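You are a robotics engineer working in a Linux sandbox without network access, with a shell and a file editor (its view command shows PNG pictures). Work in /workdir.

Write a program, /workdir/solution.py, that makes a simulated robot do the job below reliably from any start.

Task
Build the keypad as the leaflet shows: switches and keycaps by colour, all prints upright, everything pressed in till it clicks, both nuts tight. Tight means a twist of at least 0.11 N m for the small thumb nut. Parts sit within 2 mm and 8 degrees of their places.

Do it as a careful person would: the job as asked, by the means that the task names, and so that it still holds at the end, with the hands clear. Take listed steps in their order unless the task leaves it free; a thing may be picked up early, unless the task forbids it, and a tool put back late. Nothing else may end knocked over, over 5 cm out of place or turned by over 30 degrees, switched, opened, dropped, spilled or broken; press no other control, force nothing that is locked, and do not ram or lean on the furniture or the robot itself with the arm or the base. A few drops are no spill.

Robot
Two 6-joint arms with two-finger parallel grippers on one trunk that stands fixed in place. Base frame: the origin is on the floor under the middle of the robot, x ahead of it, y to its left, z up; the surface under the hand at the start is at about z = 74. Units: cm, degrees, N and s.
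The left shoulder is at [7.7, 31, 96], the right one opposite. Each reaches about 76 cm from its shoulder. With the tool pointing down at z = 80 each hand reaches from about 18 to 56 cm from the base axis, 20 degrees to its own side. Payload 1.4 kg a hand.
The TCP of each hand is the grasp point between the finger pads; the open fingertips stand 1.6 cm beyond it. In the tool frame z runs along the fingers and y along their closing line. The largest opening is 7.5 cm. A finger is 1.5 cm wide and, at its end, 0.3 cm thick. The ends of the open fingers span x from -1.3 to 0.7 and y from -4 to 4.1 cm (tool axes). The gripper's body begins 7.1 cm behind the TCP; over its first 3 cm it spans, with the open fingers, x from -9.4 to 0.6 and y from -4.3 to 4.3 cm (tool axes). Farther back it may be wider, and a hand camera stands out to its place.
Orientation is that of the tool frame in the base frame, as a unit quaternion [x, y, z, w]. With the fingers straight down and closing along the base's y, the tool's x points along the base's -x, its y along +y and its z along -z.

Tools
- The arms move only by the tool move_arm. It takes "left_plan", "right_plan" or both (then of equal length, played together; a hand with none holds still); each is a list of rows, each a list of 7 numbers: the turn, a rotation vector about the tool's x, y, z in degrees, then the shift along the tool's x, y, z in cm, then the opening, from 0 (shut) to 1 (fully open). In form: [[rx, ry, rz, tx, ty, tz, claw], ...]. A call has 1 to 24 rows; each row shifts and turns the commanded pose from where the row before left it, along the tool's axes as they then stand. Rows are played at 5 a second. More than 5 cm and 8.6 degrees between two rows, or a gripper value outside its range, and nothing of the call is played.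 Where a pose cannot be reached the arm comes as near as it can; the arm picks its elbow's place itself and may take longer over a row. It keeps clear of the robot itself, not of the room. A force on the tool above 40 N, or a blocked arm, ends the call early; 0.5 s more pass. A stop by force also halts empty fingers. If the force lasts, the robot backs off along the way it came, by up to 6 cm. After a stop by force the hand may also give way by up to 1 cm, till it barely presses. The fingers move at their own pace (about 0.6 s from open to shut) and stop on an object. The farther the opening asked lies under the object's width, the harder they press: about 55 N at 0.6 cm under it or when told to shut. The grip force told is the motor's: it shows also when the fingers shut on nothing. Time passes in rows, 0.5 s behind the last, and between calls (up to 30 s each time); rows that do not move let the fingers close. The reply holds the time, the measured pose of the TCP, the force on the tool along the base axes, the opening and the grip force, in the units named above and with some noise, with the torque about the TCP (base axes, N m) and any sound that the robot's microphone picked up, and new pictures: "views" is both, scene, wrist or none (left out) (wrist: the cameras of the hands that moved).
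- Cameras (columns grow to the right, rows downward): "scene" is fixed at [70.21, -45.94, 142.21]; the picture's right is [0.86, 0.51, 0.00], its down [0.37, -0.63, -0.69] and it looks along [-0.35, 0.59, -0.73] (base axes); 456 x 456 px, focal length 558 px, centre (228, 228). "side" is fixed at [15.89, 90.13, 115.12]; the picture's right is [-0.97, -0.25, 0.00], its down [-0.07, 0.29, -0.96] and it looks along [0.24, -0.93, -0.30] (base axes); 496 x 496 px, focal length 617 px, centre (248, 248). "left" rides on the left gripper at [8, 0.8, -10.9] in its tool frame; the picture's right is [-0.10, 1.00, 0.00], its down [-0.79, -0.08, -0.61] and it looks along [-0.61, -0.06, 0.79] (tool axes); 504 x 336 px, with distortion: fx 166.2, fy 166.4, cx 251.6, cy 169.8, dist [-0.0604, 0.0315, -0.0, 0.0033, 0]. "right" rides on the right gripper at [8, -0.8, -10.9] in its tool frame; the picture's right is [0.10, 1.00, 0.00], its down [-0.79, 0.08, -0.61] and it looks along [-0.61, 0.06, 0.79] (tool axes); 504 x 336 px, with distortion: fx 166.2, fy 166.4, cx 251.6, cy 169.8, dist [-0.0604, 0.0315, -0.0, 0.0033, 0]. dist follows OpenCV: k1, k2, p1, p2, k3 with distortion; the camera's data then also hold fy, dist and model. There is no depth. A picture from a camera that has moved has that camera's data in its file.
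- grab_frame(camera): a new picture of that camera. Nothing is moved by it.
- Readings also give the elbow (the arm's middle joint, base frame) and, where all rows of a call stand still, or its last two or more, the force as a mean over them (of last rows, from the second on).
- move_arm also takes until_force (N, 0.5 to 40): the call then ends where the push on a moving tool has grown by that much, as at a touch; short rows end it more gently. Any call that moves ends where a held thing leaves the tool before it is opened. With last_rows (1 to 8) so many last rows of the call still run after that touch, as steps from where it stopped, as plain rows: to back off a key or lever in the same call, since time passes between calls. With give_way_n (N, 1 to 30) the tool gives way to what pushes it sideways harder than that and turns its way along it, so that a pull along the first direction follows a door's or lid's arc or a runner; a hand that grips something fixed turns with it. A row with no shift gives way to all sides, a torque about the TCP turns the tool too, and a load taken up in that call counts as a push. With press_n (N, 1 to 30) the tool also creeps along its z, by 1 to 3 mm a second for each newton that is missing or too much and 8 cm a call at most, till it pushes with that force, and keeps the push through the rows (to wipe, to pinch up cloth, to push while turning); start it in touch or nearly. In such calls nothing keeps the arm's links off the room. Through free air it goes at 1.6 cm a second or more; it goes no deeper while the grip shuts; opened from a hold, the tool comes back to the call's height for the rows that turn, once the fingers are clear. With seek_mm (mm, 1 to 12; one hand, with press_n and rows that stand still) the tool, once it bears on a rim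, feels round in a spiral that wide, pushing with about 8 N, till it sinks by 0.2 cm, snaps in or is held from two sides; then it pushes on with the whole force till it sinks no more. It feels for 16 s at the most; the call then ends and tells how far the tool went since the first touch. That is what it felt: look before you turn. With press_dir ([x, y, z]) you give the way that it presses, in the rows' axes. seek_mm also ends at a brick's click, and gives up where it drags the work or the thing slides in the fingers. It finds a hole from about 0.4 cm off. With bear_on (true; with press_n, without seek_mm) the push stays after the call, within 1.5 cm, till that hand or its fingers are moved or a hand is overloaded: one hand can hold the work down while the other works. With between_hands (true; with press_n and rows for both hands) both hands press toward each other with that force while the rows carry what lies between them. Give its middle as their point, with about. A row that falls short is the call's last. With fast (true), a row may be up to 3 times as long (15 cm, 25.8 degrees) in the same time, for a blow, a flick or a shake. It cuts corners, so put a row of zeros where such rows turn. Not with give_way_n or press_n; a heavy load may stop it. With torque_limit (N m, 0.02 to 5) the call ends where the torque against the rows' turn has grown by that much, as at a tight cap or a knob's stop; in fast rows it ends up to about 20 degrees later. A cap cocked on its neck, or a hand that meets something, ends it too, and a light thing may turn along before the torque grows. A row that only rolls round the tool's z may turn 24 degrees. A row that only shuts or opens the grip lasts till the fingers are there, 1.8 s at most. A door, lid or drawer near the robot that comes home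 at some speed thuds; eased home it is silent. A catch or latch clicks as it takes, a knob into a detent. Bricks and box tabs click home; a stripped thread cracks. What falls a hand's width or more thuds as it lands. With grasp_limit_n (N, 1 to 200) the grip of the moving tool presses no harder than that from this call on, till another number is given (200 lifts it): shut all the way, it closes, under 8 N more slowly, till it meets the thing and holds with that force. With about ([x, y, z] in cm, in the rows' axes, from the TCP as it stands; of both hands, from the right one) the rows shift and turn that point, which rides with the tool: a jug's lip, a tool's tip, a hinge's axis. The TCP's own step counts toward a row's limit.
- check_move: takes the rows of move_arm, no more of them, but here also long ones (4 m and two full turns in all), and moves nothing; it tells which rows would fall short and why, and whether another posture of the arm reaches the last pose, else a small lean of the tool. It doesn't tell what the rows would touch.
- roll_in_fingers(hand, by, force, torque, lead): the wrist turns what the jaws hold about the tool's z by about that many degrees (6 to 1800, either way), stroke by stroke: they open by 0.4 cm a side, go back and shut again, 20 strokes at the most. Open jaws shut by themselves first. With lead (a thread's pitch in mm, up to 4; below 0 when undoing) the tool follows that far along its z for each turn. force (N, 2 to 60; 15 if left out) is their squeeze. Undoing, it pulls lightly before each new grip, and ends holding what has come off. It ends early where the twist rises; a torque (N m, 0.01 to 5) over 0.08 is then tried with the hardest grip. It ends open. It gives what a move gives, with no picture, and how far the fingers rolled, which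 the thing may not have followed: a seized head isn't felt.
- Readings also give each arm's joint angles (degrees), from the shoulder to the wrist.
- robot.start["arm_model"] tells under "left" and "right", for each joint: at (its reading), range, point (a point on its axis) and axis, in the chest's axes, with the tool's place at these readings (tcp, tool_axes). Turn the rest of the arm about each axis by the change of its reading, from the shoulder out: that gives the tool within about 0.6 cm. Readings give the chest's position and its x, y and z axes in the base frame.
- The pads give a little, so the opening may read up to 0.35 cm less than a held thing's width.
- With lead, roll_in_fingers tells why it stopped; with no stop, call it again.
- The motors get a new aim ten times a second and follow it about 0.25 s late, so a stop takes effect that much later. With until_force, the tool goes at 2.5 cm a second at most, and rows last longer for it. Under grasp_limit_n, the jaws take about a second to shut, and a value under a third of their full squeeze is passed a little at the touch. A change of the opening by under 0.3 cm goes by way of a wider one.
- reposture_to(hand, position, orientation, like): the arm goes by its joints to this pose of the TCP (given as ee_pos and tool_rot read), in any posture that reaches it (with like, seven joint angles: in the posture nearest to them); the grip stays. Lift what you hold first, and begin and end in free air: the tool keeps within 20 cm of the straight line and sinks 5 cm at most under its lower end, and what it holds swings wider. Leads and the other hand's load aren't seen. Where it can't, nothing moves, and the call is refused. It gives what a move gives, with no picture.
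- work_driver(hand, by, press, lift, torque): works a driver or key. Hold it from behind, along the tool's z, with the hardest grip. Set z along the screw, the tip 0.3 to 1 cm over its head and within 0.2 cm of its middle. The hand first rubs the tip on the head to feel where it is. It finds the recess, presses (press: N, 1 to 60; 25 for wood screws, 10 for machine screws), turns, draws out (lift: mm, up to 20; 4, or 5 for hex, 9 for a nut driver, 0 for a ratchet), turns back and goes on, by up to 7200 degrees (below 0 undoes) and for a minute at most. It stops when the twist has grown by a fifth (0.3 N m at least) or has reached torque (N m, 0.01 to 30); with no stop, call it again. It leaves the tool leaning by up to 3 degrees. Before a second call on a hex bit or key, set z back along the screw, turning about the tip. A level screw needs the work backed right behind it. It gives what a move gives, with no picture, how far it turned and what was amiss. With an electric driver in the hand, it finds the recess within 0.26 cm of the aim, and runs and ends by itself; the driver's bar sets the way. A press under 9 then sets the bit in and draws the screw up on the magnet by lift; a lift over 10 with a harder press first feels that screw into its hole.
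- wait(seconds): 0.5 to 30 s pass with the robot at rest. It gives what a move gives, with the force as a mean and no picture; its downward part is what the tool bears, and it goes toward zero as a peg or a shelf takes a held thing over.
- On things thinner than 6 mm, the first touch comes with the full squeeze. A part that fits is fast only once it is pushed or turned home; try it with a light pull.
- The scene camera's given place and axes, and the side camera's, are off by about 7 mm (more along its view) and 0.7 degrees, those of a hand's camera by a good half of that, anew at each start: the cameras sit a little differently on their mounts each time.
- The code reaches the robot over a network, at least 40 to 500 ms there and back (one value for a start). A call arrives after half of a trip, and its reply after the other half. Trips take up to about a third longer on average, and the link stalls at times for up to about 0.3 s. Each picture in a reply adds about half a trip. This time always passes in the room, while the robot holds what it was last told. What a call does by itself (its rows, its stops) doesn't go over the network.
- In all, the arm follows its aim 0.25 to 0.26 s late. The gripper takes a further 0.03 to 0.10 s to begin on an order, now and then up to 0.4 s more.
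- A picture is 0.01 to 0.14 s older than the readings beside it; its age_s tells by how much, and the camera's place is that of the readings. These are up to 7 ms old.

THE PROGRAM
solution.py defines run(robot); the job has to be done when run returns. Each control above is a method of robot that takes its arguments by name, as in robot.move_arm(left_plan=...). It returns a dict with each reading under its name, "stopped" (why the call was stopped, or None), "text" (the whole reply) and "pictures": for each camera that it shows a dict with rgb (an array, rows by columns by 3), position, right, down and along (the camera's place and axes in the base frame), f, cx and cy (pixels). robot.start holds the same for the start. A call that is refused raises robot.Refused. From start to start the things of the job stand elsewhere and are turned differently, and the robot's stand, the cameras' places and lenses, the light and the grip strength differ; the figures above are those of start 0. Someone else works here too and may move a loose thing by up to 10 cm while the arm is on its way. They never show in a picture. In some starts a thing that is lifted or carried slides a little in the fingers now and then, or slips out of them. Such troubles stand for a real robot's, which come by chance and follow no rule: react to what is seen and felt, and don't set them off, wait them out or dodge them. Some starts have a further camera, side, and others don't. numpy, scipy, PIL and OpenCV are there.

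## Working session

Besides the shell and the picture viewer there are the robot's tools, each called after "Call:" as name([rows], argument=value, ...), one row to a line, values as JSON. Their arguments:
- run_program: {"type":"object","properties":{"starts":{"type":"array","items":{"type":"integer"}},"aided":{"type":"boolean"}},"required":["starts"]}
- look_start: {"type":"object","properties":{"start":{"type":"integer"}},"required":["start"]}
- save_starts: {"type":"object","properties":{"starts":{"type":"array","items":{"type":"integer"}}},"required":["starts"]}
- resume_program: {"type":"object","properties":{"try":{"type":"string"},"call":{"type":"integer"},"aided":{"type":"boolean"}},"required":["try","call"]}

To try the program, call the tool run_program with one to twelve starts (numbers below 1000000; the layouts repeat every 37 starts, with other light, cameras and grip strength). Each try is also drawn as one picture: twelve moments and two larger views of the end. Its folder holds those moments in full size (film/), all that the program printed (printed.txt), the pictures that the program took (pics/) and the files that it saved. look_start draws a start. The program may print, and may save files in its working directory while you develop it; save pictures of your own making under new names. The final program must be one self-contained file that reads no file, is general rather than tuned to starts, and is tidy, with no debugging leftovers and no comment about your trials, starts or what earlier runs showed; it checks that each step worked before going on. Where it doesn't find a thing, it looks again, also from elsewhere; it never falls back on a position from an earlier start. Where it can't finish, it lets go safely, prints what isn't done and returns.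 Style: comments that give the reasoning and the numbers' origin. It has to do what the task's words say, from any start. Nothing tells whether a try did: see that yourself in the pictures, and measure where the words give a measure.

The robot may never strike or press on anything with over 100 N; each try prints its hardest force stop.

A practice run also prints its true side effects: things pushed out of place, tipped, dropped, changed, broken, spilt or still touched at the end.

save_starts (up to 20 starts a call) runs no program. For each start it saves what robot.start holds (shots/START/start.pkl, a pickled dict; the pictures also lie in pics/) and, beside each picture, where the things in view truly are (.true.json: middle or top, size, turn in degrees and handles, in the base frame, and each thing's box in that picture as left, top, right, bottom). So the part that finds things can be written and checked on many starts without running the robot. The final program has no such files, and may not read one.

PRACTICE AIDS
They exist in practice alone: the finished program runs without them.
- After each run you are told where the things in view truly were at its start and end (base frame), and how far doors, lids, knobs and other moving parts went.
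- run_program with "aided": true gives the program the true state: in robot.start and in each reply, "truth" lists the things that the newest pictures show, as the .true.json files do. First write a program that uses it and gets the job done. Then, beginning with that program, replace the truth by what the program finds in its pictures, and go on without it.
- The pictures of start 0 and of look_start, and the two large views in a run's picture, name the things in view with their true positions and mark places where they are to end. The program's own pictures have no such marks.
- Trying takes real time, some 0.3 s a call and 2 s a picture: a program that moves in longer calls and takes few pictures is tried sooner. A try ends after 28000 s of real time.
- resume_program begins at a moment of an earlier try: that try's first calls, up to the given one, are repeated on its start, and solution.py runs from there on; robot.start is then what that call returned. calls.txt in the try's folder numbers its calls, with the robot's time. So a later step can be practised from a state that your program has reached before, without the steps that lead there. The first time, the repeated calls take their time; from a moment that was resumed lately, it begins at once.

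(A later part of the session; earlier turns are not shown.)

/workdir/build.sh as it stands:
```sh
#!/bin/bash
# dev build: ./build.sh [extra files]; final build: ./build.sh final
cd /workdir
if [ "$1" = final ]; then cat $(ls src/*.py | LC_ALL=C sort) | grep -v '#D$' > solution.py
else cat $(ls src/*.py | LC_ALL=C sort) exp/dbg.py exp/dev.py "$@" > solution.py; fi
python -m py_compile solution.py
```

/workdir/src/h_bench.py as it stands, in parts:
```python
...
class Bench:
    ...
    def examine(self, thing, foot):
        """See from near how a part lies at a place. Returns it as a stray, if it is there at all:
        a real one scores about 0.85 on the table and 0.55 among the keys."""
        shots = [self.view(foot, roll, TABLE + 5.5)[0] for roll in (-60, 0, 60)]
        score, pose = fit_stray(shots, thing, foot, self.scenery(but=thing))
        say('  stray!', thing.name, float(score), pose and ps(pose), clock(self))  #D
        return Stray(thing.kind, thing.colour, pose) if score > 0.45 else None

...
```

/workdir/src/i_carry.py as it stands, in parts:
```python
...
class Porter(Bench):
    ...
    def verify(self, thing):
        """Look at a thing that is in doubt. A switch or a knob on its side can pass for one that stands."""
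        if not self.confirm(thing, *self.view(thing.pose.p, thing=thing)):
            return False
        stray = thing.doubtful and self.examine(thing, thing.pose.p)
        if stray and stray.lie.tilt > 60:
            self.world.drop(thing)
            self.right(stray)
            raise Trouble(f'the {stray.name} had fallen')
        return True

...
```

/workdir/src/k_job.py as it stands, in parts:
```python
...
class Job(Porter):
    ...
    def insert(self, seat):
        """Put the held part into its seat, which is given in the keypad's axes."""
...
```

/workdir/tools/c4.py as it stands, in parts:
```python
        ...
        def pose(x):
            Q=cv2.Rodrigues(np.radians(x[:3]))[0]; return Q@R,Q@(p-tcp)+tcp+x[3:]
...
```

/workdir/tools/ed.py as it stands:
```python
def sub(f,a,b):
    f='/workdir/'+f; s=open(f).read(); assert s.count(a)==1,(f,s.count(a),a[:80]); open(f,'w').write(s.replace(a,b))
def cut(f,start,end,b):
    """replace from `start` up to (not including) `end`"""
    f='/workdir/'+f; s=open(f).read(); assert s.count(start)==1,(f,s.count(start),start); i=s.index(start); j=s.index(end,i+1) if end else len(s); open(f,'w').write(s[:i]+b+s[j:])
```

```bash
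cd /workdir; cat src/k_job.py; cat src/j_feel.py
```

```text
# ---------------------------------------------------------------- the job

# The leaflet's steps: what goes where.
STEPS = [('board', 'green', (0, 0)), ('plate', 'white', (0, 0)), *[('nut', 'brass', place) for place in STUDS],
         ('display', 'navy', WINDOWS['display']), ('controller', 'purple', WINDOWS['controller']),
         *[(kind, colour, place) for kind in ('switch', 'cap') for colour, place in zip(KEY_COLOURS, KEYS)],
         *[('knob', 'black', place) for place in SHAFTS]]

# A part with a catch, once it is on the keypad: its seat, and the grasp that put it there.
Seated = namedtuple('Seated', 'thing seat grasp')


class Stud:
    """A stud, and how far its nut has been turned down."""

    def __init__(self, place):
        self.seat = Pose([*place, 2.65])        # of the nut halfway down; the fingers keep this height throughout
        self.turned, self.tight = 0, False      # degrees
        # In motion the joints' friction no longer bears the arm, and it sags; this offset makes up for it.
        self.offset, self.hurry = 0.45 * UP, True


class Job(Porter):

    def __init__(self, robot):
        super().__init__(robot)
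        self.todo, self.seated, self.studs = list(STEPS), [], []
        self.given_up = 0                       # loose catches that would not take again
        self.old_pops = self.reworks = 0        # pops that tell of no strain any more; how often the nuts were undone

    @property
    def loose(self):
        """How many of the parts on the keypad are not held by their catch."""
        return len(self.seated) - self.ear.snaps + self.ear.pops

    def build(self):
        self.survey()
        self.find('base', None, self.pad.pose.p)
        while self.todo:
            kind, colour, place = self.todo[0]
            if kind in ('cap', 'knob'):
                self.secure()       # the caps leave little room for turning a nut
            self.install(kind, colour, Pose([*place, SPECS[kind].seat]))
            self.mend(place)
            self.todo.pop(0)
        self.given_up = 0
        self.mend()
        self.secure()
        if self.loose > 0:
            raise Failure(f'{self.loose} of the catches would not hold')

    def install(self, kind, colour, seat):
        """Bring one part to its seat on the keypad and make it fast, trying anew after whatever goes wrong."""
        for _ in range(12):
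            with self.trying():
                self.mend(seat.p[:2])
                thing = self.find(kind, colour, self.pad.pose(seat.p))
                say('PART', thing.name, ps(thing.pose), 'votes', thing.votes, clock(self))  #D
                grasp, pose, final = Planner(self, thing).plan(self.pad.pose * seat)
                part = Seated(thing, self.pad.pose.inv() * pose, grasp)
                self.pick(thing, grasp)
                if not final:
                    self.set_down(pose)
                    continue
                before = copy.copy(self.ear)
                self.insert(part.seat)
                d = (grasp.arm.tool * self.hold.pose).minus(self.pad.pose * part.seat); say('  IN', thing.name, grasp.arm.name, 'residual', d[3:] @ grasp.arm.tool.R, d[3:] @ self.pad.pose.R, clock(self))  #D
                if kind in LONG_PARTS:
                    self.lay(part)
                elif kind == 'nut':
                    self.screw(part)
                else:
                    self.latch(part, before)
                after(self, grasp.arm, thing, part.seat)  #D
                return
        raise Failure(f'the {colour} {kind} would not go in ({self.trouble})')

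    # -------- into the seat

    def insert(self, seat):
        """Put the held part into its seat, which is given in the keypad's axes."""
        hold, arm, spec = self.hold, self.hold.arm, self.hold.spec
        long, hole = hold.thing.kind in LONG_PARTS, Hole(spec.play)
        rim = seat.raised(spec.rim - spec.seat)
        # The first taps are meant to miss, and tell the rim's height. A cap goes to where it has no neighbour yet.
        misses = np.array([(0.5, -0.35, 0), (0.5, 0.35, 0), (0.3, -0.55, 0)] if hold.thing.kind == 'cap'
                          else [(0, -0.4, 0), (0.4, 0, 0), (0, 0.4, 0)])
        aside, rounds = long, 0
        while rounds < 3:
            if aside:
                self.carry(self.beside(rim, long))
                self.check_hold(self.look_at_pad(arm))
            self.carry(self.pad.pose * rim.moved(misses[0]).raised(1.5))
            if not long:
                shot = self.look_at_pad(arm)
                if not aside and norm(hold.fit(shot).pose.p - hold.pose.p) > 0.15:
                    aside = True
                    continue
            if self.feel(rim, hole, list(misses @ self.pad.pose.R.T)):
                return
            arm.rise(2)
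            aside, rounds = True, rounds + 1
        raise Trouble(f'the {hold.thing.name} finds no hole')

    def beside(self, pose, whole):
        """A pose for the held part beside the keypad, where it hides none of it and has the bare table
        behind it. With `whole`, the camera is to have both ends of the keypad in its picture."""
        arm, tool = self.hold.arm, pose * self.hold.pose.inv()
        across = 7.5 * np.sign(self.pad.pose.inv()(arm.shoulder)[1]) - pose.p[1]
        tools = [arm.leant(self.pad.pose * tool.moved([along * np.sign(tool.R[0, 0]), across, 2.5])) for along in (0, 2, 4, 6)]
        ends = self.pad.pose(np.array([(-8.9, 0, 2), (8.9, 0, 2)]))
        best = tools[0]
        for further in tools[1:] if whole else ():
            seen = (best * arm.mount).inv()(ends)
            if min(seen[:, 1] / seen[:, 2]) > -0.9 or not (arm.solve(further)[0] and self.allows(arm, further)):
                break
            best = further
        return best * self.hold.pose

    def feel(self, rim, hole, misses):
        """Tap the held part about till it goes in. rim: its pose on the hole's rim, in the keypad's axes.
        misses: offsets at which it is sure to land on the rim."""
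        hold, kind, before = self.hold, self.hold.thing.kind, copy.copy(self.ear)
        long, cap = kind in LONG_PARTS, kind == 'cap'
        step = 0.115 if cap else 0.15       # a drop that tells of the hole; a cap sinks by 0.19 cm only
        dip = step if long or cap else 0.07         # a tight fit may take less than that, so less is worth a press
        # The fit of a held part is off along the line of sight by this much, as measured against the holes.
        tapper = Tapper(hold, self.pad.pose * rim * hold.pose.inv() * Pose([0.1 if long else 0.04, 0, 0]), misses[0])
        level, landings, jams = -0.45, [], 0
        for _ in range(15):
            aim = misses[0] if misses else hole.best
            landed = tapper.tap(aim)
            say('   ref' if misses else '   tap', 'aim', (tapper.target.p - tapper.goal.p)[:2], 'at', landed, 'F', float(hold.arm.force[2]), heard(hold.arm))  #D
            TAPS.append((hold.thing.name, hold.arm.name, tapper.goal.p, tapper.goal.R, hold.arm.tool.minus(tapper.goal), self.pad.pose.R, bool(misses) and not landings, hold.pose.p, hold.arm.mount.p))  #D
            sunk = 0
            if landed[2] < level - dip and norm(landed[:2]) < Hole.REACH and self.ear.snaps == before.snaps:
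                # A cap is not pressed while it is held: the jaws would lever the switch out from under it.
                sunk = 1 if cap else self.press_in(tapper.goal.p[2] + level)
            # What jams halfway twice is in its hole, and will go on once the jaws let go of it.
            jams += sunk > 0.35 and landed[2] < level - step and kind in ('switch', *WINDOWS)
            if cap and self.ear.pops > before.pops and self.ear.snaps == before.snaps:
                raise Trouble('a catch has let go under the taps')
            if self.ear.snaps > before.snaps or sunk > 0.6 or jams > 1:
                TAPS.append('in')  #D
                return True
            if misses and landed[2] > 0.45 and not long:    # on a neighbour, or it has slid in the jaws
                return False
            landings.append(landed)
            if misses:
                # A miss that has slid toward the middle, or a first one that lands low, may have hit all the same.
                sure = norm(landed[:2]) > 0.7 * norm(aim) and (landed[2] > -SINK - step or len(landings) > 1)
                misses = [] if sure else misses[1:]
                level = level if misses else self.gauge(tapper, hole, landings, step)
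            elif level + step < landed[2] < 0.45 and not (cap and landed @ self.pad.pose.R[:, 0] < 0.1):
                level = landed[2]       # this is the rim, so the tap before was in the hole
                hole.found(landings[-2] * min(1, 0.3 / norm(landings[-2][:2])))
            else:
                hole.missed(landed)
        return False

    def gauge(self, tapper, hole, landings, step):
        """The height at which the tool lands on the rim, from the first taps."""
        low, level = min(landings, key=lambda p: p[2]), max(p[2] for p in landings)
        if low[2] < level - step and norm(low[:2]) < Hole.REACH:
            hole.found(low)
            return level
        if self.hold.thing.kind in LONG_PARTS:
            return min(level, 0.3)
        height = np.clip(level + SINK, -0.4, 0.4)
        tapper.follow_ray(height)
        return level - height

    def press_in(self, rim):
        """Press lightly, and tell what part of the way from the rim's height to the seat the tool gets down."""
        arm, depth = self.hold.arm, self.hold.spec.rim - self.hold.spec.seat
        arm.press(max(rim - depth, arm.tool.p[2] - 1), 6)
        say('   press sunk', float(rim - arm.tool.p[2]), 'of', depth, 'F', arm.force, heard(arm))  #D
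        return (rim - arm.tool.p[2]) / depth

    # -------- board and plate

    def lay(self, part):
        """Let go of the board or the plate on the studs. These have play in their holes, but the catches
        hold only if the two lie true to each other. So their long edges are squeezed flush."""
        thing, arm = part.thing, part.grasp.arm
        self.let_go()
        if thing.kind == 'plate':
            with suppress(Trouble):
                self.lower(arm, part.grasp.at(self.pad.pose * part.seat).raised(-0.45))     # down to the board's edge
                arm.grip(0, grasp_limit_n=15)
                say('  squeeze', arm.opening, arm.force @ self.pad.pose.R, self.pad.pose.inv()(arm.tool.p))  #D
                arm.grip(part.grasp.width + RELEASE)
            arm.rise(HOVER)
        self.check_level(part)
        self.pad.colour = thing.colour
        self.pad.shape = thing.shape.at(part.seat) + (self.pad.shape if thing.kind == 'board' else self.pad.shape.hiding())

    def check_level(self, part):
        """Board and plate make no click, so a picture has to show that they are down on both studs.
        On a stud's tip they would be 1.3 cm higher there."""
        thing, pose = part.thing, self.pad.pose * part.seat
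        shot = self.look(part.grasp.arm, load=thing.shape.hiding().at(pose))[0]
        fits = [Fit([shot], thing.shape, pose * Pose([0, 0, 0.65 * abs(ends)], about_y(5 * ends)), [0.05, 0.1, 0.05, 0.4, 0.4, 0.5], 6)
                for ends in (0, -1, 1)]
        fit = max(fits, key=lambda fit: fit.count * (1.2 if fit is fits[0] else 1))
        studs = np.c_[STUDS, [0, 0]]
        off = fit.pose(studs) - pose(studs)
        say('  level', [f.count for f in fits], float(fit.share), off.ravel())  #D
        if fit.share < 0.3 or np.linalg.norm(off, axis=1).max() > 0.7:
            self.put_back(thing, fit.pose)
            raise Trouble(f'the {thing.name} does not lie flat on its studs')

    # -------- catches

    def latch(self, part, before):
        """Let go of a part with a catch, and see that it clicks. Out of the jaws it finds its own middle.
        If it does not click under a finger either, it sits wrong, and is taken out again. So is a cap
        whose switch may have come loose, as that could not be pressed home under a fast cap."""
        felt = self.pad.pose.inv()((part.grasp.arm.tool * self.hold.pose).p) - part.seat.p
        self.let_go()
        for offset in (felt, None, None):
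            if self.ear.snaps == before.snaps and (part.thing.kind != 'cap' or self.ear.pops == before.pops):
                with self.trying():
                    self.poke(part, (8, 14), offset)
        if self.ear.snaps == before.snaps:
            say('  TAKE OUT', part.thing.name)  #D
            self.take_back(part.thing, self.pad.pose * part.seat.raised(0.15))
            raise Trouble(f'the {part.thing.name} does not click')
        self.seated.append(part)
        self.pad.shape += part.thing.shape.hiding().at(part.seat)

    def poke(self, part, forces, felt=None):
        """Press on a part with the shut fingertips, with one force after another till it clicks.
        felt: where the hand has just felt the part, from its seat; else it looks anew."""
        if felt is None:
            planner, pose = Planner(self, part.thing), self.pad.pose * part.seat
            grasp = next((grasp for _, grasp in planner.options(pose, True) if planner.allowed(grasp, pose)), part.grasp)
            pose = self.hover(grasp, part.seat)
        else:
            grasp, pose = part.grasp, self.pad.pose * part.seat.moved(felt * [1, 1, 0])
        arm, snaps, R = grasp.arm, self.ear.snaps, grasp.at(pose).R
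        top = pose([0, 0, part.thing.shape.corners()[:, 2].max()])
        goal = Pose(top - R @ [0.15 - np.clip(1.5 * R[2, 0], -0.35, 0.35), 0, TIP], R)      # by the tip's lower end
        # The shoulder alone makes the touch, with 3 N. In free air the wrist's lead would swing the finger off.
        swing = arm.chain.forward(arm.reach(goal))[1] @ SHOULDER
        arm.grip(0)
        self.lower(arm, goal.nudged(0.5 * swing / swing[5]))
        arm.glide(arm.command + (0.9 - 0.5 / swing[5]) * SHOULDER, 2, 1)
        say('   touch', part.thing.name, arm.name, grasp.lean, goal.minus(arm.tool)[3:] @ self.pad.pose.R, 'F', arm.force, heard(arm))  #D
        for force in forces:
            if self.ear.snaps == snaps:
                arm.press(goal.p[2], force)
                say('   poke', force, part.thing.name, goal.minus(arm.tool)[3:] @ self.pad.pose.R, 'F', arm.force, heard(arm), clock(self))  #D
        arm.push(-1.5 * UP)
        note(arm, 'eased')  #D
        arm.rise(HOVER)
        note(arm, 'risen')  #D

    def mend(self, place=(0, 0)):
        """After a pop, press on the parts till all catches hold again: first those near the place of
        the work, last the older caps, which seldom come off. Catches that pop again and again are
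        strained by the plate, so then the nuts are undone a little, and the plate can follow them."""
        self.given_up = min(self.given_up, max(self.loose, 0))
        capped = [part.thing.colour for part in self.seated if part.thing.kind == 'cap']
        suspects = sorted((part for part in self.seated if part.thing.kind != 'switch' or part.thing.colour not in capped),
                          key=lambda part: norm(part.seat.p[:2] - place) + 10 * (part.thing.kind == 'cap' and part is not self.seated[-1]))
        for forces, part in product([(8,), (8, 14), (8, 14)], suspects):
            if self.loose <= self.given_up:
                return
            if self.ear.pops > self.old_pops + 1 and self.reworks < 3 and all(stud.tight for stud in self.studs):
                self.reworks += 1
                for stud in self.studs:
                    with self.trying():
                        self.slacken(stud)
                return self.mend(place)
            with self.trying():
                self.poke(part, forces)
        if self.loose > self.given_up: say('WRITE OFF', clock(self))  #D
        self.given_up = max(self.given_up, self.loose)

    # -------- nuts

    def screw(self, part):
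        """Let go of a nut on its stud's tip, and screw it down."""
        self.let_go()
        stud = Stud(part.seat.p[:2])
        if not self.tighten(stud):
            self.take_back(part.thing, self.pad.pose * part.seat)
            raise Trouble('the nut has fallen off its stud')
        self.studs.append(stud)
        self.pad.shape += part.thing.shape.hiding().at(stud.seat.raised(-0.25))

    def secure(self):
        """Tighten the nuts if they were undone."""
        self.old_pops = self.ear.pops
        if not all(stud.tight for stud in self.studs):
            if not all(map(self.tighten, self.studs)):
                raise Failure('a nut is gone from its stud')
            self.mend()
            self.secure()

    def tighten(self, stud):
        """Turn a nut till it is tight. Tells whether there is one: the jaws have three tries to find it."""
        empty = 0
        for _ in range(20):
            if stud.tight or empty > 2:
                return stud.tight
            with self.trying():
                empty = 0 if self.run_down(stud) else empty + 1
        raise Failure('a nut does not get tight')

    def stroke(self, stud):
        """The longest row of grasps, clockwise, through which one hand can turn a nut."""
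        nut = self.pad.pose * stud.seat
        planner, rows = Planner(self, Thing('nut', nut, 'brass')), []
        planner.neighbours[nut] = joined(part.thing.shape.hiding().at(self.pad.pose * part.seat) for part in self.seated)
        for arm, lean in product(self.arms, (0, 8, 16, 24, 32)):
            ahead = round(arm.bearing(nut.p) - nut.yaw)
            grasps = [Grasp(arm, planner.spec.handle, ahead + heading, lean) for heading in range(120, -121, -8)]
            for fine, row in groupby(grasps, lambda grasp: planner.strain(grasp, nut, room=0.5) < 3.5):
                rows += [list(row)] if fine else []
        for row in sorted(rows, key=lambda row: -len(row) / (1 + row[0].lean / 25)):
            for part in (row, row[len(row) // 3:], row[:-len(row) // 3]):
                if len(part) > 4:
                    tools = [grasp.at(nut) for grasp in (part[0], part[len(part) // 2], part[-1])]
                    if self.allows(part[0].arm, tools[0].raised(HOVER), *tools):
                        return part
        raise Trouble('no hand can turn the nut')

    def run_down(self, stud):
        """Turn a nut stroke by stroke, till it stops or the hand has to look again. Tells whether the jaws found it."""
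        grasps = self.stroke(stud)
        arm, opening = grasps[0].arm, grasps[0].opening
        say('SCREW', arm.name, grasps[0].lean, len(grasps) * 8, clock(self))  #D
        nut = self.hover(grasps[0], stud.seat)
        path = [arm.reach(grasp.at(nut)) for grasp in grasps]
        self.lower(arm, grasps[0].at(nut))
        while True:
            if stud.turned > 6000:
                raise Failure('a nut turns without end')
            # The thread has 6 turns. For the first 5 a light grip, which slips at 0.12 N m, allows speed.
            gently = stud.turned > 1800
            arm.grip(0, grasp_limit_n=200 if gently else 20)
            found = abs(arm.opening - 1.5) < 0.3
            push = (1.5 if 500 < stud.turned < 2600 else 3) * -UP       # more while the thread is to take
            poses = [arm.chain.forward(joints + arm.lead(joints, push))[0].moved(stud.offset) for joints in path]
            if gently:
                poses = [half for a, b in zip(poses, poses[1:]) for half in (a.nudged(b.minus(a) / 2), b)]
            if not found or not arm.follow(poses, **{'torque_limit': 0.2} if gently else {'fast': True}):
                stud.tight = found and 'torque' in str(arm.reply['stopped']) and self.twist(arm, nut, opening)
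                break
            stud.turned += 8 * (len(grasps) - 1)
            miss = grasps[-1].at(nut).minus(arm.tool); say('   turned', stud.turned, 'w', arm.opening, miss[3:], float(np.degrees(miss[2])), 'T', arm.reply[arm.name + '_torque'], heard(arm), clock(self))  #D
            if not self.wind_back(stud, arm, path, opening):
                break
        say('  stopped', stud.turned, found, stud.tight, arm.opening, clock(self))  #D
        arm.grip(opening)
        arm.rise(HOVER)
        return found

    def wind_back(self, stud, arm, path, opening):
        """Take the open jaws back to the start of a stroke. Tells whether they have got there."""
        free = [arm.chain.forward(joints)[0] for joints in path]
        start = arm.corrected(free[0], path[0])[0].nudged(arm.slip)
        arm.claw = opening / FULL_OPENING
        arm.follow([free[-1].moved(stud.offset)] * 2)
        arm.follow([pose.moved(stud.offset) for pose in free[::-2 if stud.hurry else -1] + free[:1]], fast=True)
        miss = start.p - arm.tool.p
        say('   back', miss, 'offset', stud.offset)  #D
        stud.offset = np.clip(stud.offset + 0.6 * miss, -0.9, 0.9)
        if norm(miss[:2]) > 0.35 or abs(miss[2]) > 0.25:
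            arm.follow([free[0].moved(stud.offset + 0.4 * miss)])
            say('    then', start.p - arm.tool.p)  #D
        if norm((start.p - arm.tool.p)[:2]) < 0.45:
            return True
        stud.offset[:2], stud.hurry = 0, False      # a finger that lags can hook on the shaft next to the nut
        return False

    def twist(self, arm, nut, opening):
        """Take a new grip and twist slowly: a tight nut stops the wrist again at once. The task asks for
        0.11 N m; the stop is at 0.2, which the thread bears well."""
        start, axis = arm.aim, Pose(arm.aim(arm.tool.inv()(nut.p)))
        back = 16 if wrap(np.degrees(np.arctan2(-start.R[0, 1], start.R[1, 1])) - arm.bearing(start.p)) < 0 else 0
        turns = [axis * Pose(R=about_z(angle)) * axis.inv() * start for angle in range(back, back - 21, -2)]
        arm.grip(opening)
        arm.follow(turns[:1])
        arm.grip(0, grasp_limit_n=200)
        arm.follow(turns, torque_limit=0.2)
        say('  twist', arm.reply['stopped'], 'T', arm.reply[arm.name + '_torque'], 'at', float(np.degrees(arm.read.minus(start)[2])), heard(arm))  #D
        return 'torque' in str(arm.reply['stopped'])

    def slacken(self, stud):
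        """Turn a nut back by up to a quarter turn, which frees the plate under it."""
        grasps = self.stroke(stud)
        arm, grasps = grasps[0].arm, grasps[max(0, len(grasps) // 2 - 6):][:12][::-1]
        say('SLACKEN', arm.name, len(grasps) * 8, clock(self))  #D
        nut = self.hover(grasps[0], stud.seat)
        path = [arm.reach(grasp.at(nut)) for grasp in grasps]
        self.lower(arm, grasps[0].at(nut))
        arm.grip(0, grasp_limit_n=200)
        stud.tight, stud.turned = False, 2000
        arm.play([joints + arm.lead(joints, -5 * UP) for joints in path])
        arm.push(-1.5 * UP)
        arm.grip(grasps[0].opening)
        arm.rise(HOVER)


def run(robot):
    robot = Counted(robot)  #D
    job = Job(robot)
    try:
        job.build()
        print('The keypad is built.')
    except (Trouble, Failure) as failure:
        job.free_hand()
        undone = [f'{colour} {kind}' for kind, colour, _ in job.todo] + ['tightening a nut' for s in job.studs if not s.tight]
        print(f'Not finished: {failure}. Still to do:', ', '.join(undone) or 'pressing home what is loose')
    except TimeUp:  #D
        say('TIME UP'); print('TIME UP'); dump(job); return  #D
    except Exception as error:  #D
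        import traceback; say('CRASH', traceback.format_exc()); print('CRASH', repr(error)[:100])  #D
    wrap_up(job)  #D
    if job.busy:
        with suppress(Trouble):
            job.park(job.busy)


# ---------------------------------------------------------------- finding a hole by touch

SINK = 0.1              # cm by which the soft arm reads too low under the push of a tap
SHOULDER = np.eye(6)[1]         # one degree down of the shoulder's joint


class Hole:
    """What is known of where a hole truly is, as odds for its offset from where the pictures put it."""

    REACH = 0.45        # the pictures are never farther off; a drop beyond that is some other edge
    OFFSETS = np.moveaxis(np.mgrid[-REACH:REACH:37j, -REACH:REACH:37j], 0, -1)      # 0.025 cm apart

    def __init__(self, play):
        far = np.linalg.norm(self.OFFSETS, axis=2)
        self.play, self.odds = play, np.exp(-0.5 * (far / 0.08) ** 2) + 0.05 * np.exp(-0.5 * (far / 0.2) ** 2)

    def missed(self, offset):
        self.odds *= 1 - 0.8 * np.exp(-(np.linalg.norm(self.OFFSETS - offset[:2], axis=2) / self.play) ** 4)

    def found(self, offset):
        self.odds = np.exp(-0.5 * (np.linalg.norm(self.OFFSETS - offset[:2], axis=2) / 0.1) ** 2)

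    @property
    def best(self):
        """Where to aim, as taps scatter by 0.07 cm."""
        odds = ndimage.gaussian_filter(self.odds, 0.07 / 0.025)
        return np.r_[self.OFFSETS[np.unravel_index(np.argmax(odds), odds.shape)], 0]


class Tapper:
    """Taps a held part on the rim of its hole. Only the shoulder's joint lifts and drops it: the others
    stay put by their friction, so the taps land within a millimetre of each other."""

    def __init__(self, hold, goal, first):
        """goal: the tool's pose with the part over the hole, at the rim's height. first: the first tap's offset."""
        self.hold, self.arm, self.goal, self.target = hold, hold.arm, goal, None
        self.arm.move(goal.moved(first).raised(0.7), pace=1)
        self.command = self.arm.reach(goal.moved(first))
        self.drop = SHOULDER / -self.arm.chain.forward(self.command)[1][5, 1]     # degrees for 1 cm down

    def tap(self, aim):
        """Tap at an offset from the goal. Returns the offset at which the tool has landed."""
        arm, target = self.arm, self.goal.moved(aim)
        # 0.5 cm up and 0.6 cm down, each with the joint's friction on top.
        up, down = -0.5 * self.drop - 0.7 * SHOULDER, 0.6 * self.drop + 0.8 * SHOULDER
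        lifted = self.command + up
        if self.target and norm((target.p - self.target.p)[:2]) < 0.3:
            miss = 0.4 * self.target.minus(arm.tool) + target.minus(self.target)
            self.command = self.command + arm.correction(miss * [1, 1, 1, 1, 1, 0])
        else:
            for gain in (0.9, 0.6):     # a long step is measured in the air
                arm.play([self.command + up] * 2)
                miss = target.minus(arm.tool)
                if norm(miss[3:5]) > 2:
                    raise Trouble(f'something holds the {self.hold.thing.name} back')
                self.command = self.command + gain * arm.correction(miss)
        self.target = target
        if not arm.play([lifted, *np.linspace(self.command + up, self.command + down, 4)]) or not self.hold.firm:
            raise Trouble(f'the {self.hold.thing.name} has slipped')
        return arm.tool.p - self.goal.p

    def follow_ray(self, height):
        """A part that touches too high or too low lies elsewhere on the camera's line of sight."""
        ray = self.goal.R @ (self.hold.pose.p - self.arm.mount.p)
        shift = ray / ray[2] * height
        self.goal, self.hold.pose = self.goal.moved(shift), self.hold.pose.moved(-shift @ self.goal.R)
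        self.command = self.command - height * self.drop
```

```bash
cd /workdir; cat src/h_bench.py; cat src/fab_stray.py
```

```text
# ---------------------------------------------------------------- moving about and looking

CRUISE = TABLE + 8.7    # with the TCP so high, a held part passes 2 cm over the finished keypad
# Where each hand first looks from: x, y toward its own side, z, roll and lean. The postures differ
# widely, so that the joints' errors can be told apart.
SURVEY = [(30, 26, 91, 0, 0), (44, 23, 90, 70, 0), (46, 12, 87, -80, 0), (41, 3, 87, 0, 0),
          (31, 5, 87, 75, 0), (36, 12, 86, -20, 24), (27, 15, 89, -60, 0)]


class Bench:
    """The two arms at the table, and what they know of it."""

    def __init__(self, robot):
        self.ear = Ear()
        self.arms = [Arm(robot, side, self.ear) for side in ('left', 'right')]
        self.terrain, self.world, self.busy = Terrain(), None, None
        self.pad = Thing('base', Pose(), 'black')       # it takes on the shape of all that is put on it
        self.wanted = [('board', 'green'), ('plate', 'white'), *SMALL_PARTS]    # the parts that lie about
        self.clues, self.covered, self.decoys = [], [], []      # where things were lost, hidden or falsely found

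    def travel(self, arm, goal, opening=None, load=np.zeros((0, 3))):
        """Go up, across and down to a pose. load: the corners of a held part, in tool axes.
        The way across goes by the joints, so it stays within reach."""
        if self.busy not in (None, arm):
            self.park(self.busy)
        self.busy = arm
        arm.rebase()
        if opening:
            arm.claw = opening / FULL_OPENING
        hand = np.vstack([hand_points(FULL_OPENING), load])

        def lift(pose):
            return max(0, min(max(CRUISE - pose.p[2], self.terrain.lift(pose(hand))), TABLE + 17 - pose.p[2]))
        first, last = (arm.reach(arm.leant(pose.raised(lift(pose)))) for pose in (arm.tool, goal))
        pace = np.array([10, 8, 10, 14, 14, 18]) * (0.55 if len(load) else 1)    # degrees a row; gently with a part
        path = np.linspace(first, last, 2 + int(np.max(abs(last - first) / pace)))
        for joints in path[1:-1]:
            told, J = arm.chain.forward(joints)
            joints[1] += lift(arm.corrected(told, joints)[0]) / J[5, 1]

        def out(pose):
            """The robot keeps its hands off its body, but knows nothing of a long part in them."""
            return pose.moved([np.max(SLAB_FRONT + 2 - pose(load)[:, 0], initial=0), 0, 0])
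        across, end = [out(arm.chain.forward(joints)[0]) for joints in path], arm.chain.forward(arm.reach(goal))[0]
        poses = [*between(arm.aim, out(arm.aim), 1), *between(out(arm.aim), across[0], 3.5), *across, across[-1],
                 *between(across[-1], out(end), 2.5), *between(out(end), end, 1)]
        if not arm.follow(poses, fast=True):
            raise Trouble(f'the {arm.name} arm was stopped on its way')

    def park(self, arm):
        self.busy = None
        self.travel(arm, Pose([24, 38 * arm.side, 94], DOWN), FULL_OPENING)
        self.busy = None

    def allows(self, arm, *poses):
        """Can an arm go through these poses, once the other is out of its way?"""
        if arm.allows(*poses):
            return True
        if self.busy in (None, arm):
            return False
        self.park(self.busy)
        return arm.allows(*poses)

    def survey(self):
        """Look over the table with both hands, calibrate them by that, and list what lies there."""
        for arm in self.arms:
            self.park(arm)
        shots = []
        for arm in self.arms:
            for x, y, z, roll, lean in SURVEY:
                p = np.array([x, arm.side * y, z])
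                R = about_z(arm.bearing(p)) @ about_y(-lean) @ about_z(arm.side * roll) @ DOWN
                with suppress(Trouble):
                    self.travel(arm, arm.leant(Pose(p, R)))
                shots.append(arm.shoot())
            own = shots[-len(SURVEY):]
            arm.find_mount(own)
            arm.table_colour = table_colour(own)
            for shot in own:
                shot.locate()
                shot.mask_gripper()
        # The views of the middle go first, as they share the most spots.
        self.world = calibrate(self.arms, [shots[k + first] for first in (0, 7) for k in (3, 4, 5, 2, 1, 6, 0)])
        self.adopt(shots)
        self.update(shots)
        for thing in self.world.things:
            thing.sure &= thing.kind in LONG_PARTS or not self.terrain.crowded(thing.pose.p)

    def sight(self, shot, thing, reach, load):
        """The fit of a known thing in a picture, if it shows well there."""
        long = thing.kind in LONG_PARTS
        seen = shot.pose.inv()(thing.pose.p)
        if norm(seen) > 2.8 * (shot.pose.p[2] - TABLE) or not (long or seen[2] > 3 and shot.clear(shot.pixels(seen), 0)):
            return None
        others = joined(t.shape.hiding().at(t.pose) for t in self.world.things if t is not thing
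                        and norm(t.pose.p - thing.pose.p) < 5 + 9 * long + 9 * (t.kind in LONG_PARTS))
        fit = Fit([shot], thing.shape, thing.pose, np.minimum(thing.spread, [0.03, 0.03, 0.1, 0.4, 0.4, 0.2])
                  + [0.003, 0.003, 0, 0, 0, 0.05], reach, others + load + SLAB)
        if long: shot.long[thing.kind] = (round(fit.share, 2), fit.count)  #D
        return fit if fit.share > 0.45 and (fit.count > 40 if long else fit.in_view > 0.5) else None

    def update(self, shots, load=NOTHING):
        """Bring the map up to date with new pictures. Tells which things they show."""
        for shot in shots: shot.long = {}  #D
        for reach in (6, 2):
            fits = [(shot, thing, self.sight(shot, thing, reach, load)) for shot in shots for thing in self.world.things]
            fits = [(shot, thing, fit) for shot, thing, fit in fits if fit]
            self.world.adjust([Sighting(shot, thing, fit.pose, fit.info, fit.pull) for shot, thing, fit in fits],
                              keep=reach == 2)
        for shot, thing, fit in fits:
            if fit.in_view > 0.9:
                vote(shot, thing, thing.turns())
        for shot in shots:
            self.terrain.carve(shot, self.world.things)
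            keep(self, shot, fits)  #D
        return [thing for _, thing, _ in fits]

    def look(self, arm, thing=None, load=NOTHING):
        """Take a picture, above all of one thing. Returns it, and whether that thing is where it was."""
        shot = arm.shoot()
        for other in self.world.things:
            # Anything may have been nudged; the thing in question is to follow this picture alone.
            self.world.loosen(other, np.minimum(other.spread, [0.01, 0.01, 0.02, 0.15, 0.15, 0.05])
                              * (other.spread > 0.01) * (1 if other is thing else 0.1))
        shown = self.update([shot], load)
        arm.slip = shot.slip
        return shot, thing in shown

    def view(self, place, roll=0, height=CRUISE, thing=None):
        """Look at a place from above, with the nearer hand if it can."""
        for arm in sorted(self.arms, key=lambda arm: norm(place[:2] - arm.shoulder[:2])):
            outward = about_z(arm.bearing(np.r_[place[:2], 0]))
            p = arm.shoulder + outward[:, 0] * np.clip(norm(place[:2] - arm.shoulder[:2]) - 4, 27, 54)
            pose = Pose([max(p[0], 28), p[1], height], outward @ about_z(roll) @ DOWN)
            with suppress(Trouble):
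                pose = arm.leant(pose.raised(min(8, self.terrain.lift(pose(hand_points(FULL_OPENING))))))
                if self.allows(arm, pose):
                    self.travel(arm, pose, FULL_OPENING)
                    break
        return self.look(self.busy or self.arms[0], thing)

    def missing(self):
        missing = list(self.wanted)
        for thing in self.world.things:
            if thing is not self.pad:
                missing.remove((thing.kind, thing.colour))
        return missing

    def adopt(self, shots):
        """Add to the map what some new pictures show of the things that are missing."""
        long = [Thing(kind, Pose(), colour) for kind, colour in self.missing()[::-1] if kind in LONG_PARTS]
        for thing in long + [self.pad] * (self.pad not in self.world.things):
            pose = find_long(shots, thing, [t.pose for t in self.world.things if t.kind in LONG_PARTS
                                            and (t is not self.pad or len(shots) > 3)])
            say('  adopt', thing.name, pose and ps(pose))  #D
            if pose:
                thing.pose = pose if thing is not self.pad else standing(*pose.p[:2], pose.yaw)
                thing.sure = True
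                self.world.add(thing)
        small = [part for part in self.missing() if part[0] not in LONG_PARTS]
        for score, thing in find_small(shots, small, self.world.things) if small else ():
            crowded = len(shots) < 4 and self.terrain.crowded(thing.pose.p)     # the survey has no terrain yet
            decoy = any(name == thing.name and norm(p - thing.pose.p) < 1.5 for name, p in self.decoys)
            if score > (0.72 if crowded or decoy else 0.4) and (thing.kind, thing.colour) in self.missing():
                thing.sure = score > 0.8 and not crowded
                self.world.add(thing)
                if len(shots) < 14 or score < 0.8: say('  adopt', thing.name, ps(thing.pose), float(score))  #D
        if len(shots) == 14: say('  missing', self.missing())  #D

    def review(self, shots):
        """Go through pictures that the map has taken in already, for the things that are missing."""
        known = len(self.world.things)
        self.adopt(shots)
        for shot in shots:
            for thing in self.world.things[known:]:
                vote(shot, thing, thing.turns())
            self.terrain.carve(shot, self.world.things)

    def confirm(self, thing, shot, shown):
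        """Is the thing what and where it was taken to be? If not, the map is put right by this picture."""
        if shown and thing.kind not in LONG_PARTS:
            score, found = identify([shot], thing.pose.p)
            say('  identify', thing.name, '->', found and found.name, float(score), 'votes', thing.votes)  #D
            least = 0.35 if thing.sure or not self.terrain.crowded(thing.pose.p) else 0.65
            shown = score > least and (found.name == thing.name or score < 0.6)
            thing.doubtful = score < 0.75
        if not shown:
            say('  NOT THERE', thing.name, ps(thing.pose), shot.long)  #D
            self.world.drop(thing)
            self.clues.insert(0, thing.pose.p)
            self.decoys.append((thing.name, thing.pose.p))
            self.review([shot])
        thing.sure = shown or thing.sure and thing in self.world.things
        return thing in self.world.things and shown

    def search(self, place, turn=0):
        """Look at a place from two sides, for all that is missing. Returns the pictures."""
        shots = [self.view(place, turn + roll, CRUISE + 3)[0] for roll in (-35, 35)]
        self.review(shots)
        return shots

    def scenery(self, but=None):
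        return joined(t.shape.hiding().at(t.pose) for t in self.world.things if t is not but)

    def examine(self, thing, foot):
        """See from near how a part lies at a place. Returns it as a stray, if it is there at all:
        a real one scores about 0.85 on the table and 0.55 among the keys."""
        shots = [self.view(foot, roll, TABLE + 5.5)[0] for roll in (-60, 0, 60)]
        score, pose = fit_stray(shots, thing, foot, self.scenery(but=thing))
        say('  stray!', thing.name, float(score), pose and ps(pose), clock(self))  #D
        return Stray(thing.kind, thing.colour, pose) if score > 0.45 else None

    def spot_stray(self, kind, colour, shots):
        """Look in some pictures for a part that has fallen, and examine what they suggest."""
        thing = Thing(kind, Pose(), colour)
        score, pose = find_stray(shots, thing, self.scenery(), self.terrain)
        say('  stray?', thing.name, float(score), pose and ps(pose))  #D
        return self.examine(thing, Stray(kind, colour, pose).pose.p) if score > 0.35 else None


# ---------------------------------------------------------------- finding a part that has fallen

def cast(shape, eye, rays):
    """Where rays from the eye first meet a shape: the distance, the body's number and the face's normal."""
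    depth, body, normal = np.full(len(rays), 99.0), np.full(len(rays), -1), np.zeros(rays.shape)
    for k, (normals, offsets, _) in enumerate(shape.bodies):
        pace = rays @ normals.T
        at = (offsets - normals @ eye) / np.where(abs(pace) < 1e-9, 1e-9, pace)
        enter = np.where(pace < 0, at, 0)
        hit = enter.max(1) < np.minimum(np.where(pace > 0, at, 99).min(1), depth)
        depth[hit], body[hit], normal[hit] = enter[hit].max(1), k, normals[enter[hit].argmax(1)]
    return depth, body, normal


class Cutout:
    """The bit of a picture round a place, explained as a sum of layers that have one colour each:
    the table, the known things' bodies, and perhaps the faces and the print of a part."""

    # Two differences of colours, and the brightness, which counts less as shadows change it.
    CHANNELS = np.array([[0.7, -0.7, 0], [0.4, 0.4, -0.8], [0.12, 0.12, 0.12]]).T

    def __init__(self, shot, middle, radius, known):
        half = int(shot.focal[0] * radius / norm(middle - shot.pose.p)) + 2
        pixels = np.round(shot.project(middle)) + np.moveaxis(np.mgrid[-half:half + 1, -half:half + 1], 0, -1)
        self.clear, self.eye, self.rays = shot.clear(pixels), shot.pose.p, shot.rays(pixels)
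        self.colours = sample(shot.colours, pixels)[self.clear] @ self.CHANNELS
        self.depth, body, _ = cast(known, self.eye, self.rays)
        self.layers = body[:, None] == np.unique(body)
        self.without = self.misfit(self.layers)

    def misfit(self, layers):
        layers = ndimage.gaussian_filter(layers.reshape(*self.clear.shape, -1).astype(float), (0.8, 0.8, 0))[self.clear]
        return 1e-6 + np.sum((self.colours - layers @ np.linalg.lstsq(layers, self.colours, rcond=1e-3)[0]) ** 2)

    def gain(self, thing, pose):
        """How much of what the known things leave unexplained is explained by a part at a pose (0 to 1)."""
        eye, rays = pose.inv()(self.eye), self.rays @ pose.R
        depth, body, normal = cast(thing.shape, eye, rays)
        seen, points = depth < self.depth, eye + rays * depth[:, None]
        cells = np.clip(np.round(points[:, :2] / FACE_STEP), -50, 50).astype(int) + 50
        printed = (normal[:, 2] > 0.99) * (drawn_face(thing, 50, 50)[cells[:, 1], cells[:, 0]] - np.mean(PAINT[thing.colour]))
        own = np.c_[body == 0, body > 0, normal, printed] * seen[:, None]
        return 1 - self.misfit(np.c_[self.layers * ~seen[:, None], own]) / self.without


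def fit_stray(shots, thing, foot, known):
    """(score, pose) of a part that lies on some side or other, with its lowest point about at `foot`."""
    corners = thing.shape.corners()
    steep = [shot for shot in shots if unit(shot.pose.p - foot)[2] > 0.6 and shot.clear(shot.project(foot + 0.7 * UP), 8)]
    views = best_views(steep, Pose(foot), thing.shape, 3)
    cutouts = [Cutout(shot, foot + 0.7 * UP, 1.3 + corners[:, 0].max(), known) for shot in views]
    found = [(0.0, None)]
    for tilt, yaw in product((0, 45, 90, 135, 180), range(0, 360, 30)):
        if tilt % 180 or yaw < (SYMMETRY[thing.kind] or 1):
            R = about_z(yaw) @ about_x(tilt)
            low, high = (corners @ R.T).min(0), (corners @ R.T).max(0)
            guess = Pose(foot - [*(low + high)[:2] / 2, low[2]], R)
            fit = Fit(views, thing.shape, guess, [0.12, 0.12, 0.2, 0.4, 0.4, 0.1 if foot[2] < TABLE + 1 else 0.4], 6)
            if fit.in_view > 0.6:
                gain = np.mean([cutout.gain(thing, fit.pose) for cutout in cutouts])
                found.append((gain * fit.share ** 0.5 - tilt / 9000, fit.pose))       # if in doubt, it is upright
    return max(found, key=lambda f: f[0])


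def find_stray(shots, thing, known, terrain):
    """(score, pose) of what looks most like a part that lies anyhow on the table, the plate or the keys.
    Switches and modules are black below."""
    paints, best = [thing.colour] + ['black'] * (thing.kind in ('switch', *WINDOWS)), (0.0, None)
    for height in (0, 2.4, 3.3):
        tint = tints(top_view(shots, TABLE + height + 0.7))
        own = sum(likeness(tint, paint) for paint in paints)
        for _, cell in peaks(ring_mean(own, 0, 0.7) - ring_mean(own, 1.5, 2.1), 0.12, 2.0, 12):
            foot = np.r_[CORNER + CELL * np.array(cell), TABLE + height]
            ground = 10 - min(10, cast(known, foot + (10 - height) * UP, -UP[None])[0][0])
            if abs(ground - height) < 1 and terrain.vacant[terrain.cells(circle(*foot, 0.3))].mean() > 0.7:
                best = max(best, fit_stray(shots, thing, foot, known), key=lambda f: f[0])
    return best
```

```bash
cd /workdir; cat > /tmp/e9.py <<'E'
import sys; sys.path.insert(0,'tools')
from ed import *
sub('src/i_carry.py',"""        stray = thing.doubtful and self.examine(thing, thing.pose.p)
        if stray and stray.lie.tilt > 60:""","""        stray = thing.doubtful and thing.kind in ('switch', 'knob') and self.examine(thing, thing.pose.p)
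        if stray and 60 < stray.lie.tilt < 125:""")
E
python /tmp/e9.py; grep -n "doubtful" src/*.py; ./build.sh; cat tools/smoke.py | head -80; timeout 50 python tools/smoke.py 1; tail -5 /tmp/smoke_start1/log.txt
```

```text
src/f_world.py:20:        self.sure, self.doubtful = False, False     # seen from near; but its top is not as it should be
src/h_bench.py:188:            thing.doubtful = score < 0.75
src/i_carry.py:229:        stray = thing.doubtful and thing.kind in ('switch', 'knob') and self.examine(thing, thing.pose.p)
"""Runs the job's logic on a stand-in robot with random outcomes, only to catch Python errors."""
import sys,os,random,types,pickle
os.makedirs('/tmp/smoke_start1',exist_ok=True); os.chdir('/tmp/smoke_start1'); open('log.txt','w')
exec(open('/workdir/solution.py').read())
seed=int(sys.argv[1]); random.seed(seed); R=random.random
D=pickle.load(open('/workdir/runs/026_start74/dev.pkl','rb')); st=pickle.load(open('/workdir/shots/0/start.pkl','rb')); st.update(D['model'])
class Robot:
    class Refused(Exception): pass
    def __init__(s):
        s.start=st; s.state=dict(st); s.aim={n:Pose(st[n+'_ee_pos'],Rotation.from_quat(st[n+'_tool_rot']).as_matrix()) for n in('left','right')}; s.job=None
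    def move_arm(s,views=None,**kw):
        n='left' if 'left_plan' in kw else 'right'; rows=kw[n+'_plan']; assert 0<len(rows)<=24; f=3 if kw.get('fast') else 1
        for r in rows:
            assert norm(r[:3])<=8.6*f and norm(r[3:6])<=5*f and 0<=r[6]<=1,r
            s.aim[n]=s.aim[n]*Pose(r[3:6],turn(np.radians(r[:3])))
        fr=sys._getframe(); names=[]
        while fr: names.append(fr.f_code.co_name); (fr.f_code.co_name=='close_on') and setattr(s,'w',fr.f_locals['grasp'].width-0.1); fr=fr.f_back
        j=s.job; w=rows[-1][6]*7.5
        if w==0: w=s.w if ('close_on' in names or j.hold) else (1.45 if R()<0.9 else 0) if ('run_down' in names or 'slacken' in names) else 0
        text=''
        if ('press_in' in names or 'poke' in names and 'press' in names) and (j.hold.thing.kind not in('board','plate','nut') if j.hold else True) and R()<0.35 and (j.loose>0 or 'mend' not in names): text='heard: snap'
        if ('let_go' in names or 'poke' in names) and 'rise' in names and j.seated and R()<0.03: text='heard: pop'
        stop='the torque grew' if kw.get('torque_limit') and R()<0.7 else None
        P=s.aim[n]; a=[a for a in j.arms if a.name==n][0]; q=list(s.state[n+'_joint angles']); jj=a.chain.inverse(P,a.joints)[0]
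        for k,i in enumerate(Chain.JOINTS): q[i]=jj[k]
        if 'tap' in names: P=P.raised(1.0+(-0.3 if R()<0.3 else 0.05)); P=Pose([*P.p[:2],s.tz+(-0.35 if R()<0.3 else -0.05)],P.R) if hasattr(s,'tz') else P
        s.state.update({n+'_ee_pos':P.p,n+'_tool_rot':Rotation.from_matrix(P.R).as_quat(),n+'_joint angles':q,n+'_grip_width':w,'text':text,'stopped':stop}); return dict(s.state)
    def check_move(s,**kw): return {**s.state,'text':''}
    def reposture_to(s,hand,position,orientation,like):
        s.aim[hand]=Pose(position,Rotation.from_quat(orientation).as_matrix()); return {**s.state,'text':''}
rob=Robot(); rob.state['time_s']=0
_t=Tapper.__init__
def ti(s,hold,goal,f): rob.tz=goal.p[2]; _t(s,hold,goal,f)
Tapper.__init__=ti
def survey(j):
    rob.job=j; j.world=types.SimpleNamespace(things=[],add=lambda t:j.world.things.append(t),drop=lambda t:t in j.world.things and j.world.things.remove(t))
    te=j.terrain; te.bound=te.likely=te.roof=te.bound*0+TABLE; te.edge=15
    for k,c,p,Rm,v,_ in D['shots'][13]['things']:
        t=j.pad if k=='base' else Thing(k,Pose(),c); t.pose=Pose(p,Rm); t.sure=True; j.world.things.append(t)
Job.survey=survey
shot=types.SimpleNamespace(long={},slip=np.zeros(6))
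Job.look=lambda j,arm,thing=None,load=None:(shot,R()<0.97)
def confirm(j,t,s,shown): t.sure=True; return True
Job.confirm=confirm
def search(j,place,turn=0):
    if R()<0.6: return [shot]
    for k,c in j.missing(): t=Thing(k,standing(33+10*R(),20),c); t.sure=True; j.world.things.append(t)
Job.search=search
Job.spot_stray=lambda j,k,c,s: Stray(k,c,Pose([35,15,74.8],about_z(360*R())@about_x(random.choice([90,100,140,180])))) if R()<0.6 else None
Hold.fit=lambda h,s,sl=0:types.SimpleNamespace(pose=h.pose,share=0.9 if R()<0.97 else 0)
Job.check_level=lambda j,p:None
dump=lambda j:None
run(rob)
  lowered 0 [-0.  0.  0.] [-0.    0.   -0.04]
  grip 1.70 off [0.02 0.   0.03] F [-0.4  0.2 -0.3]
  TROUBLE the blue cap has slipped [n 913 t 0 real 49 cpu 49 loose 0]
  set down [41.52 19.25 73.38 yaw -0.0 tilt 1.8] [n 918 t 0 real 49 cpu 49 loose 0]
PART blue cap [41.52 19.25 74.00 yaw -0.0 tilt 0.0] votes [0. 0. 0. 0.] [n 921 t 0 real 49 cpu 49 loose 0]
```

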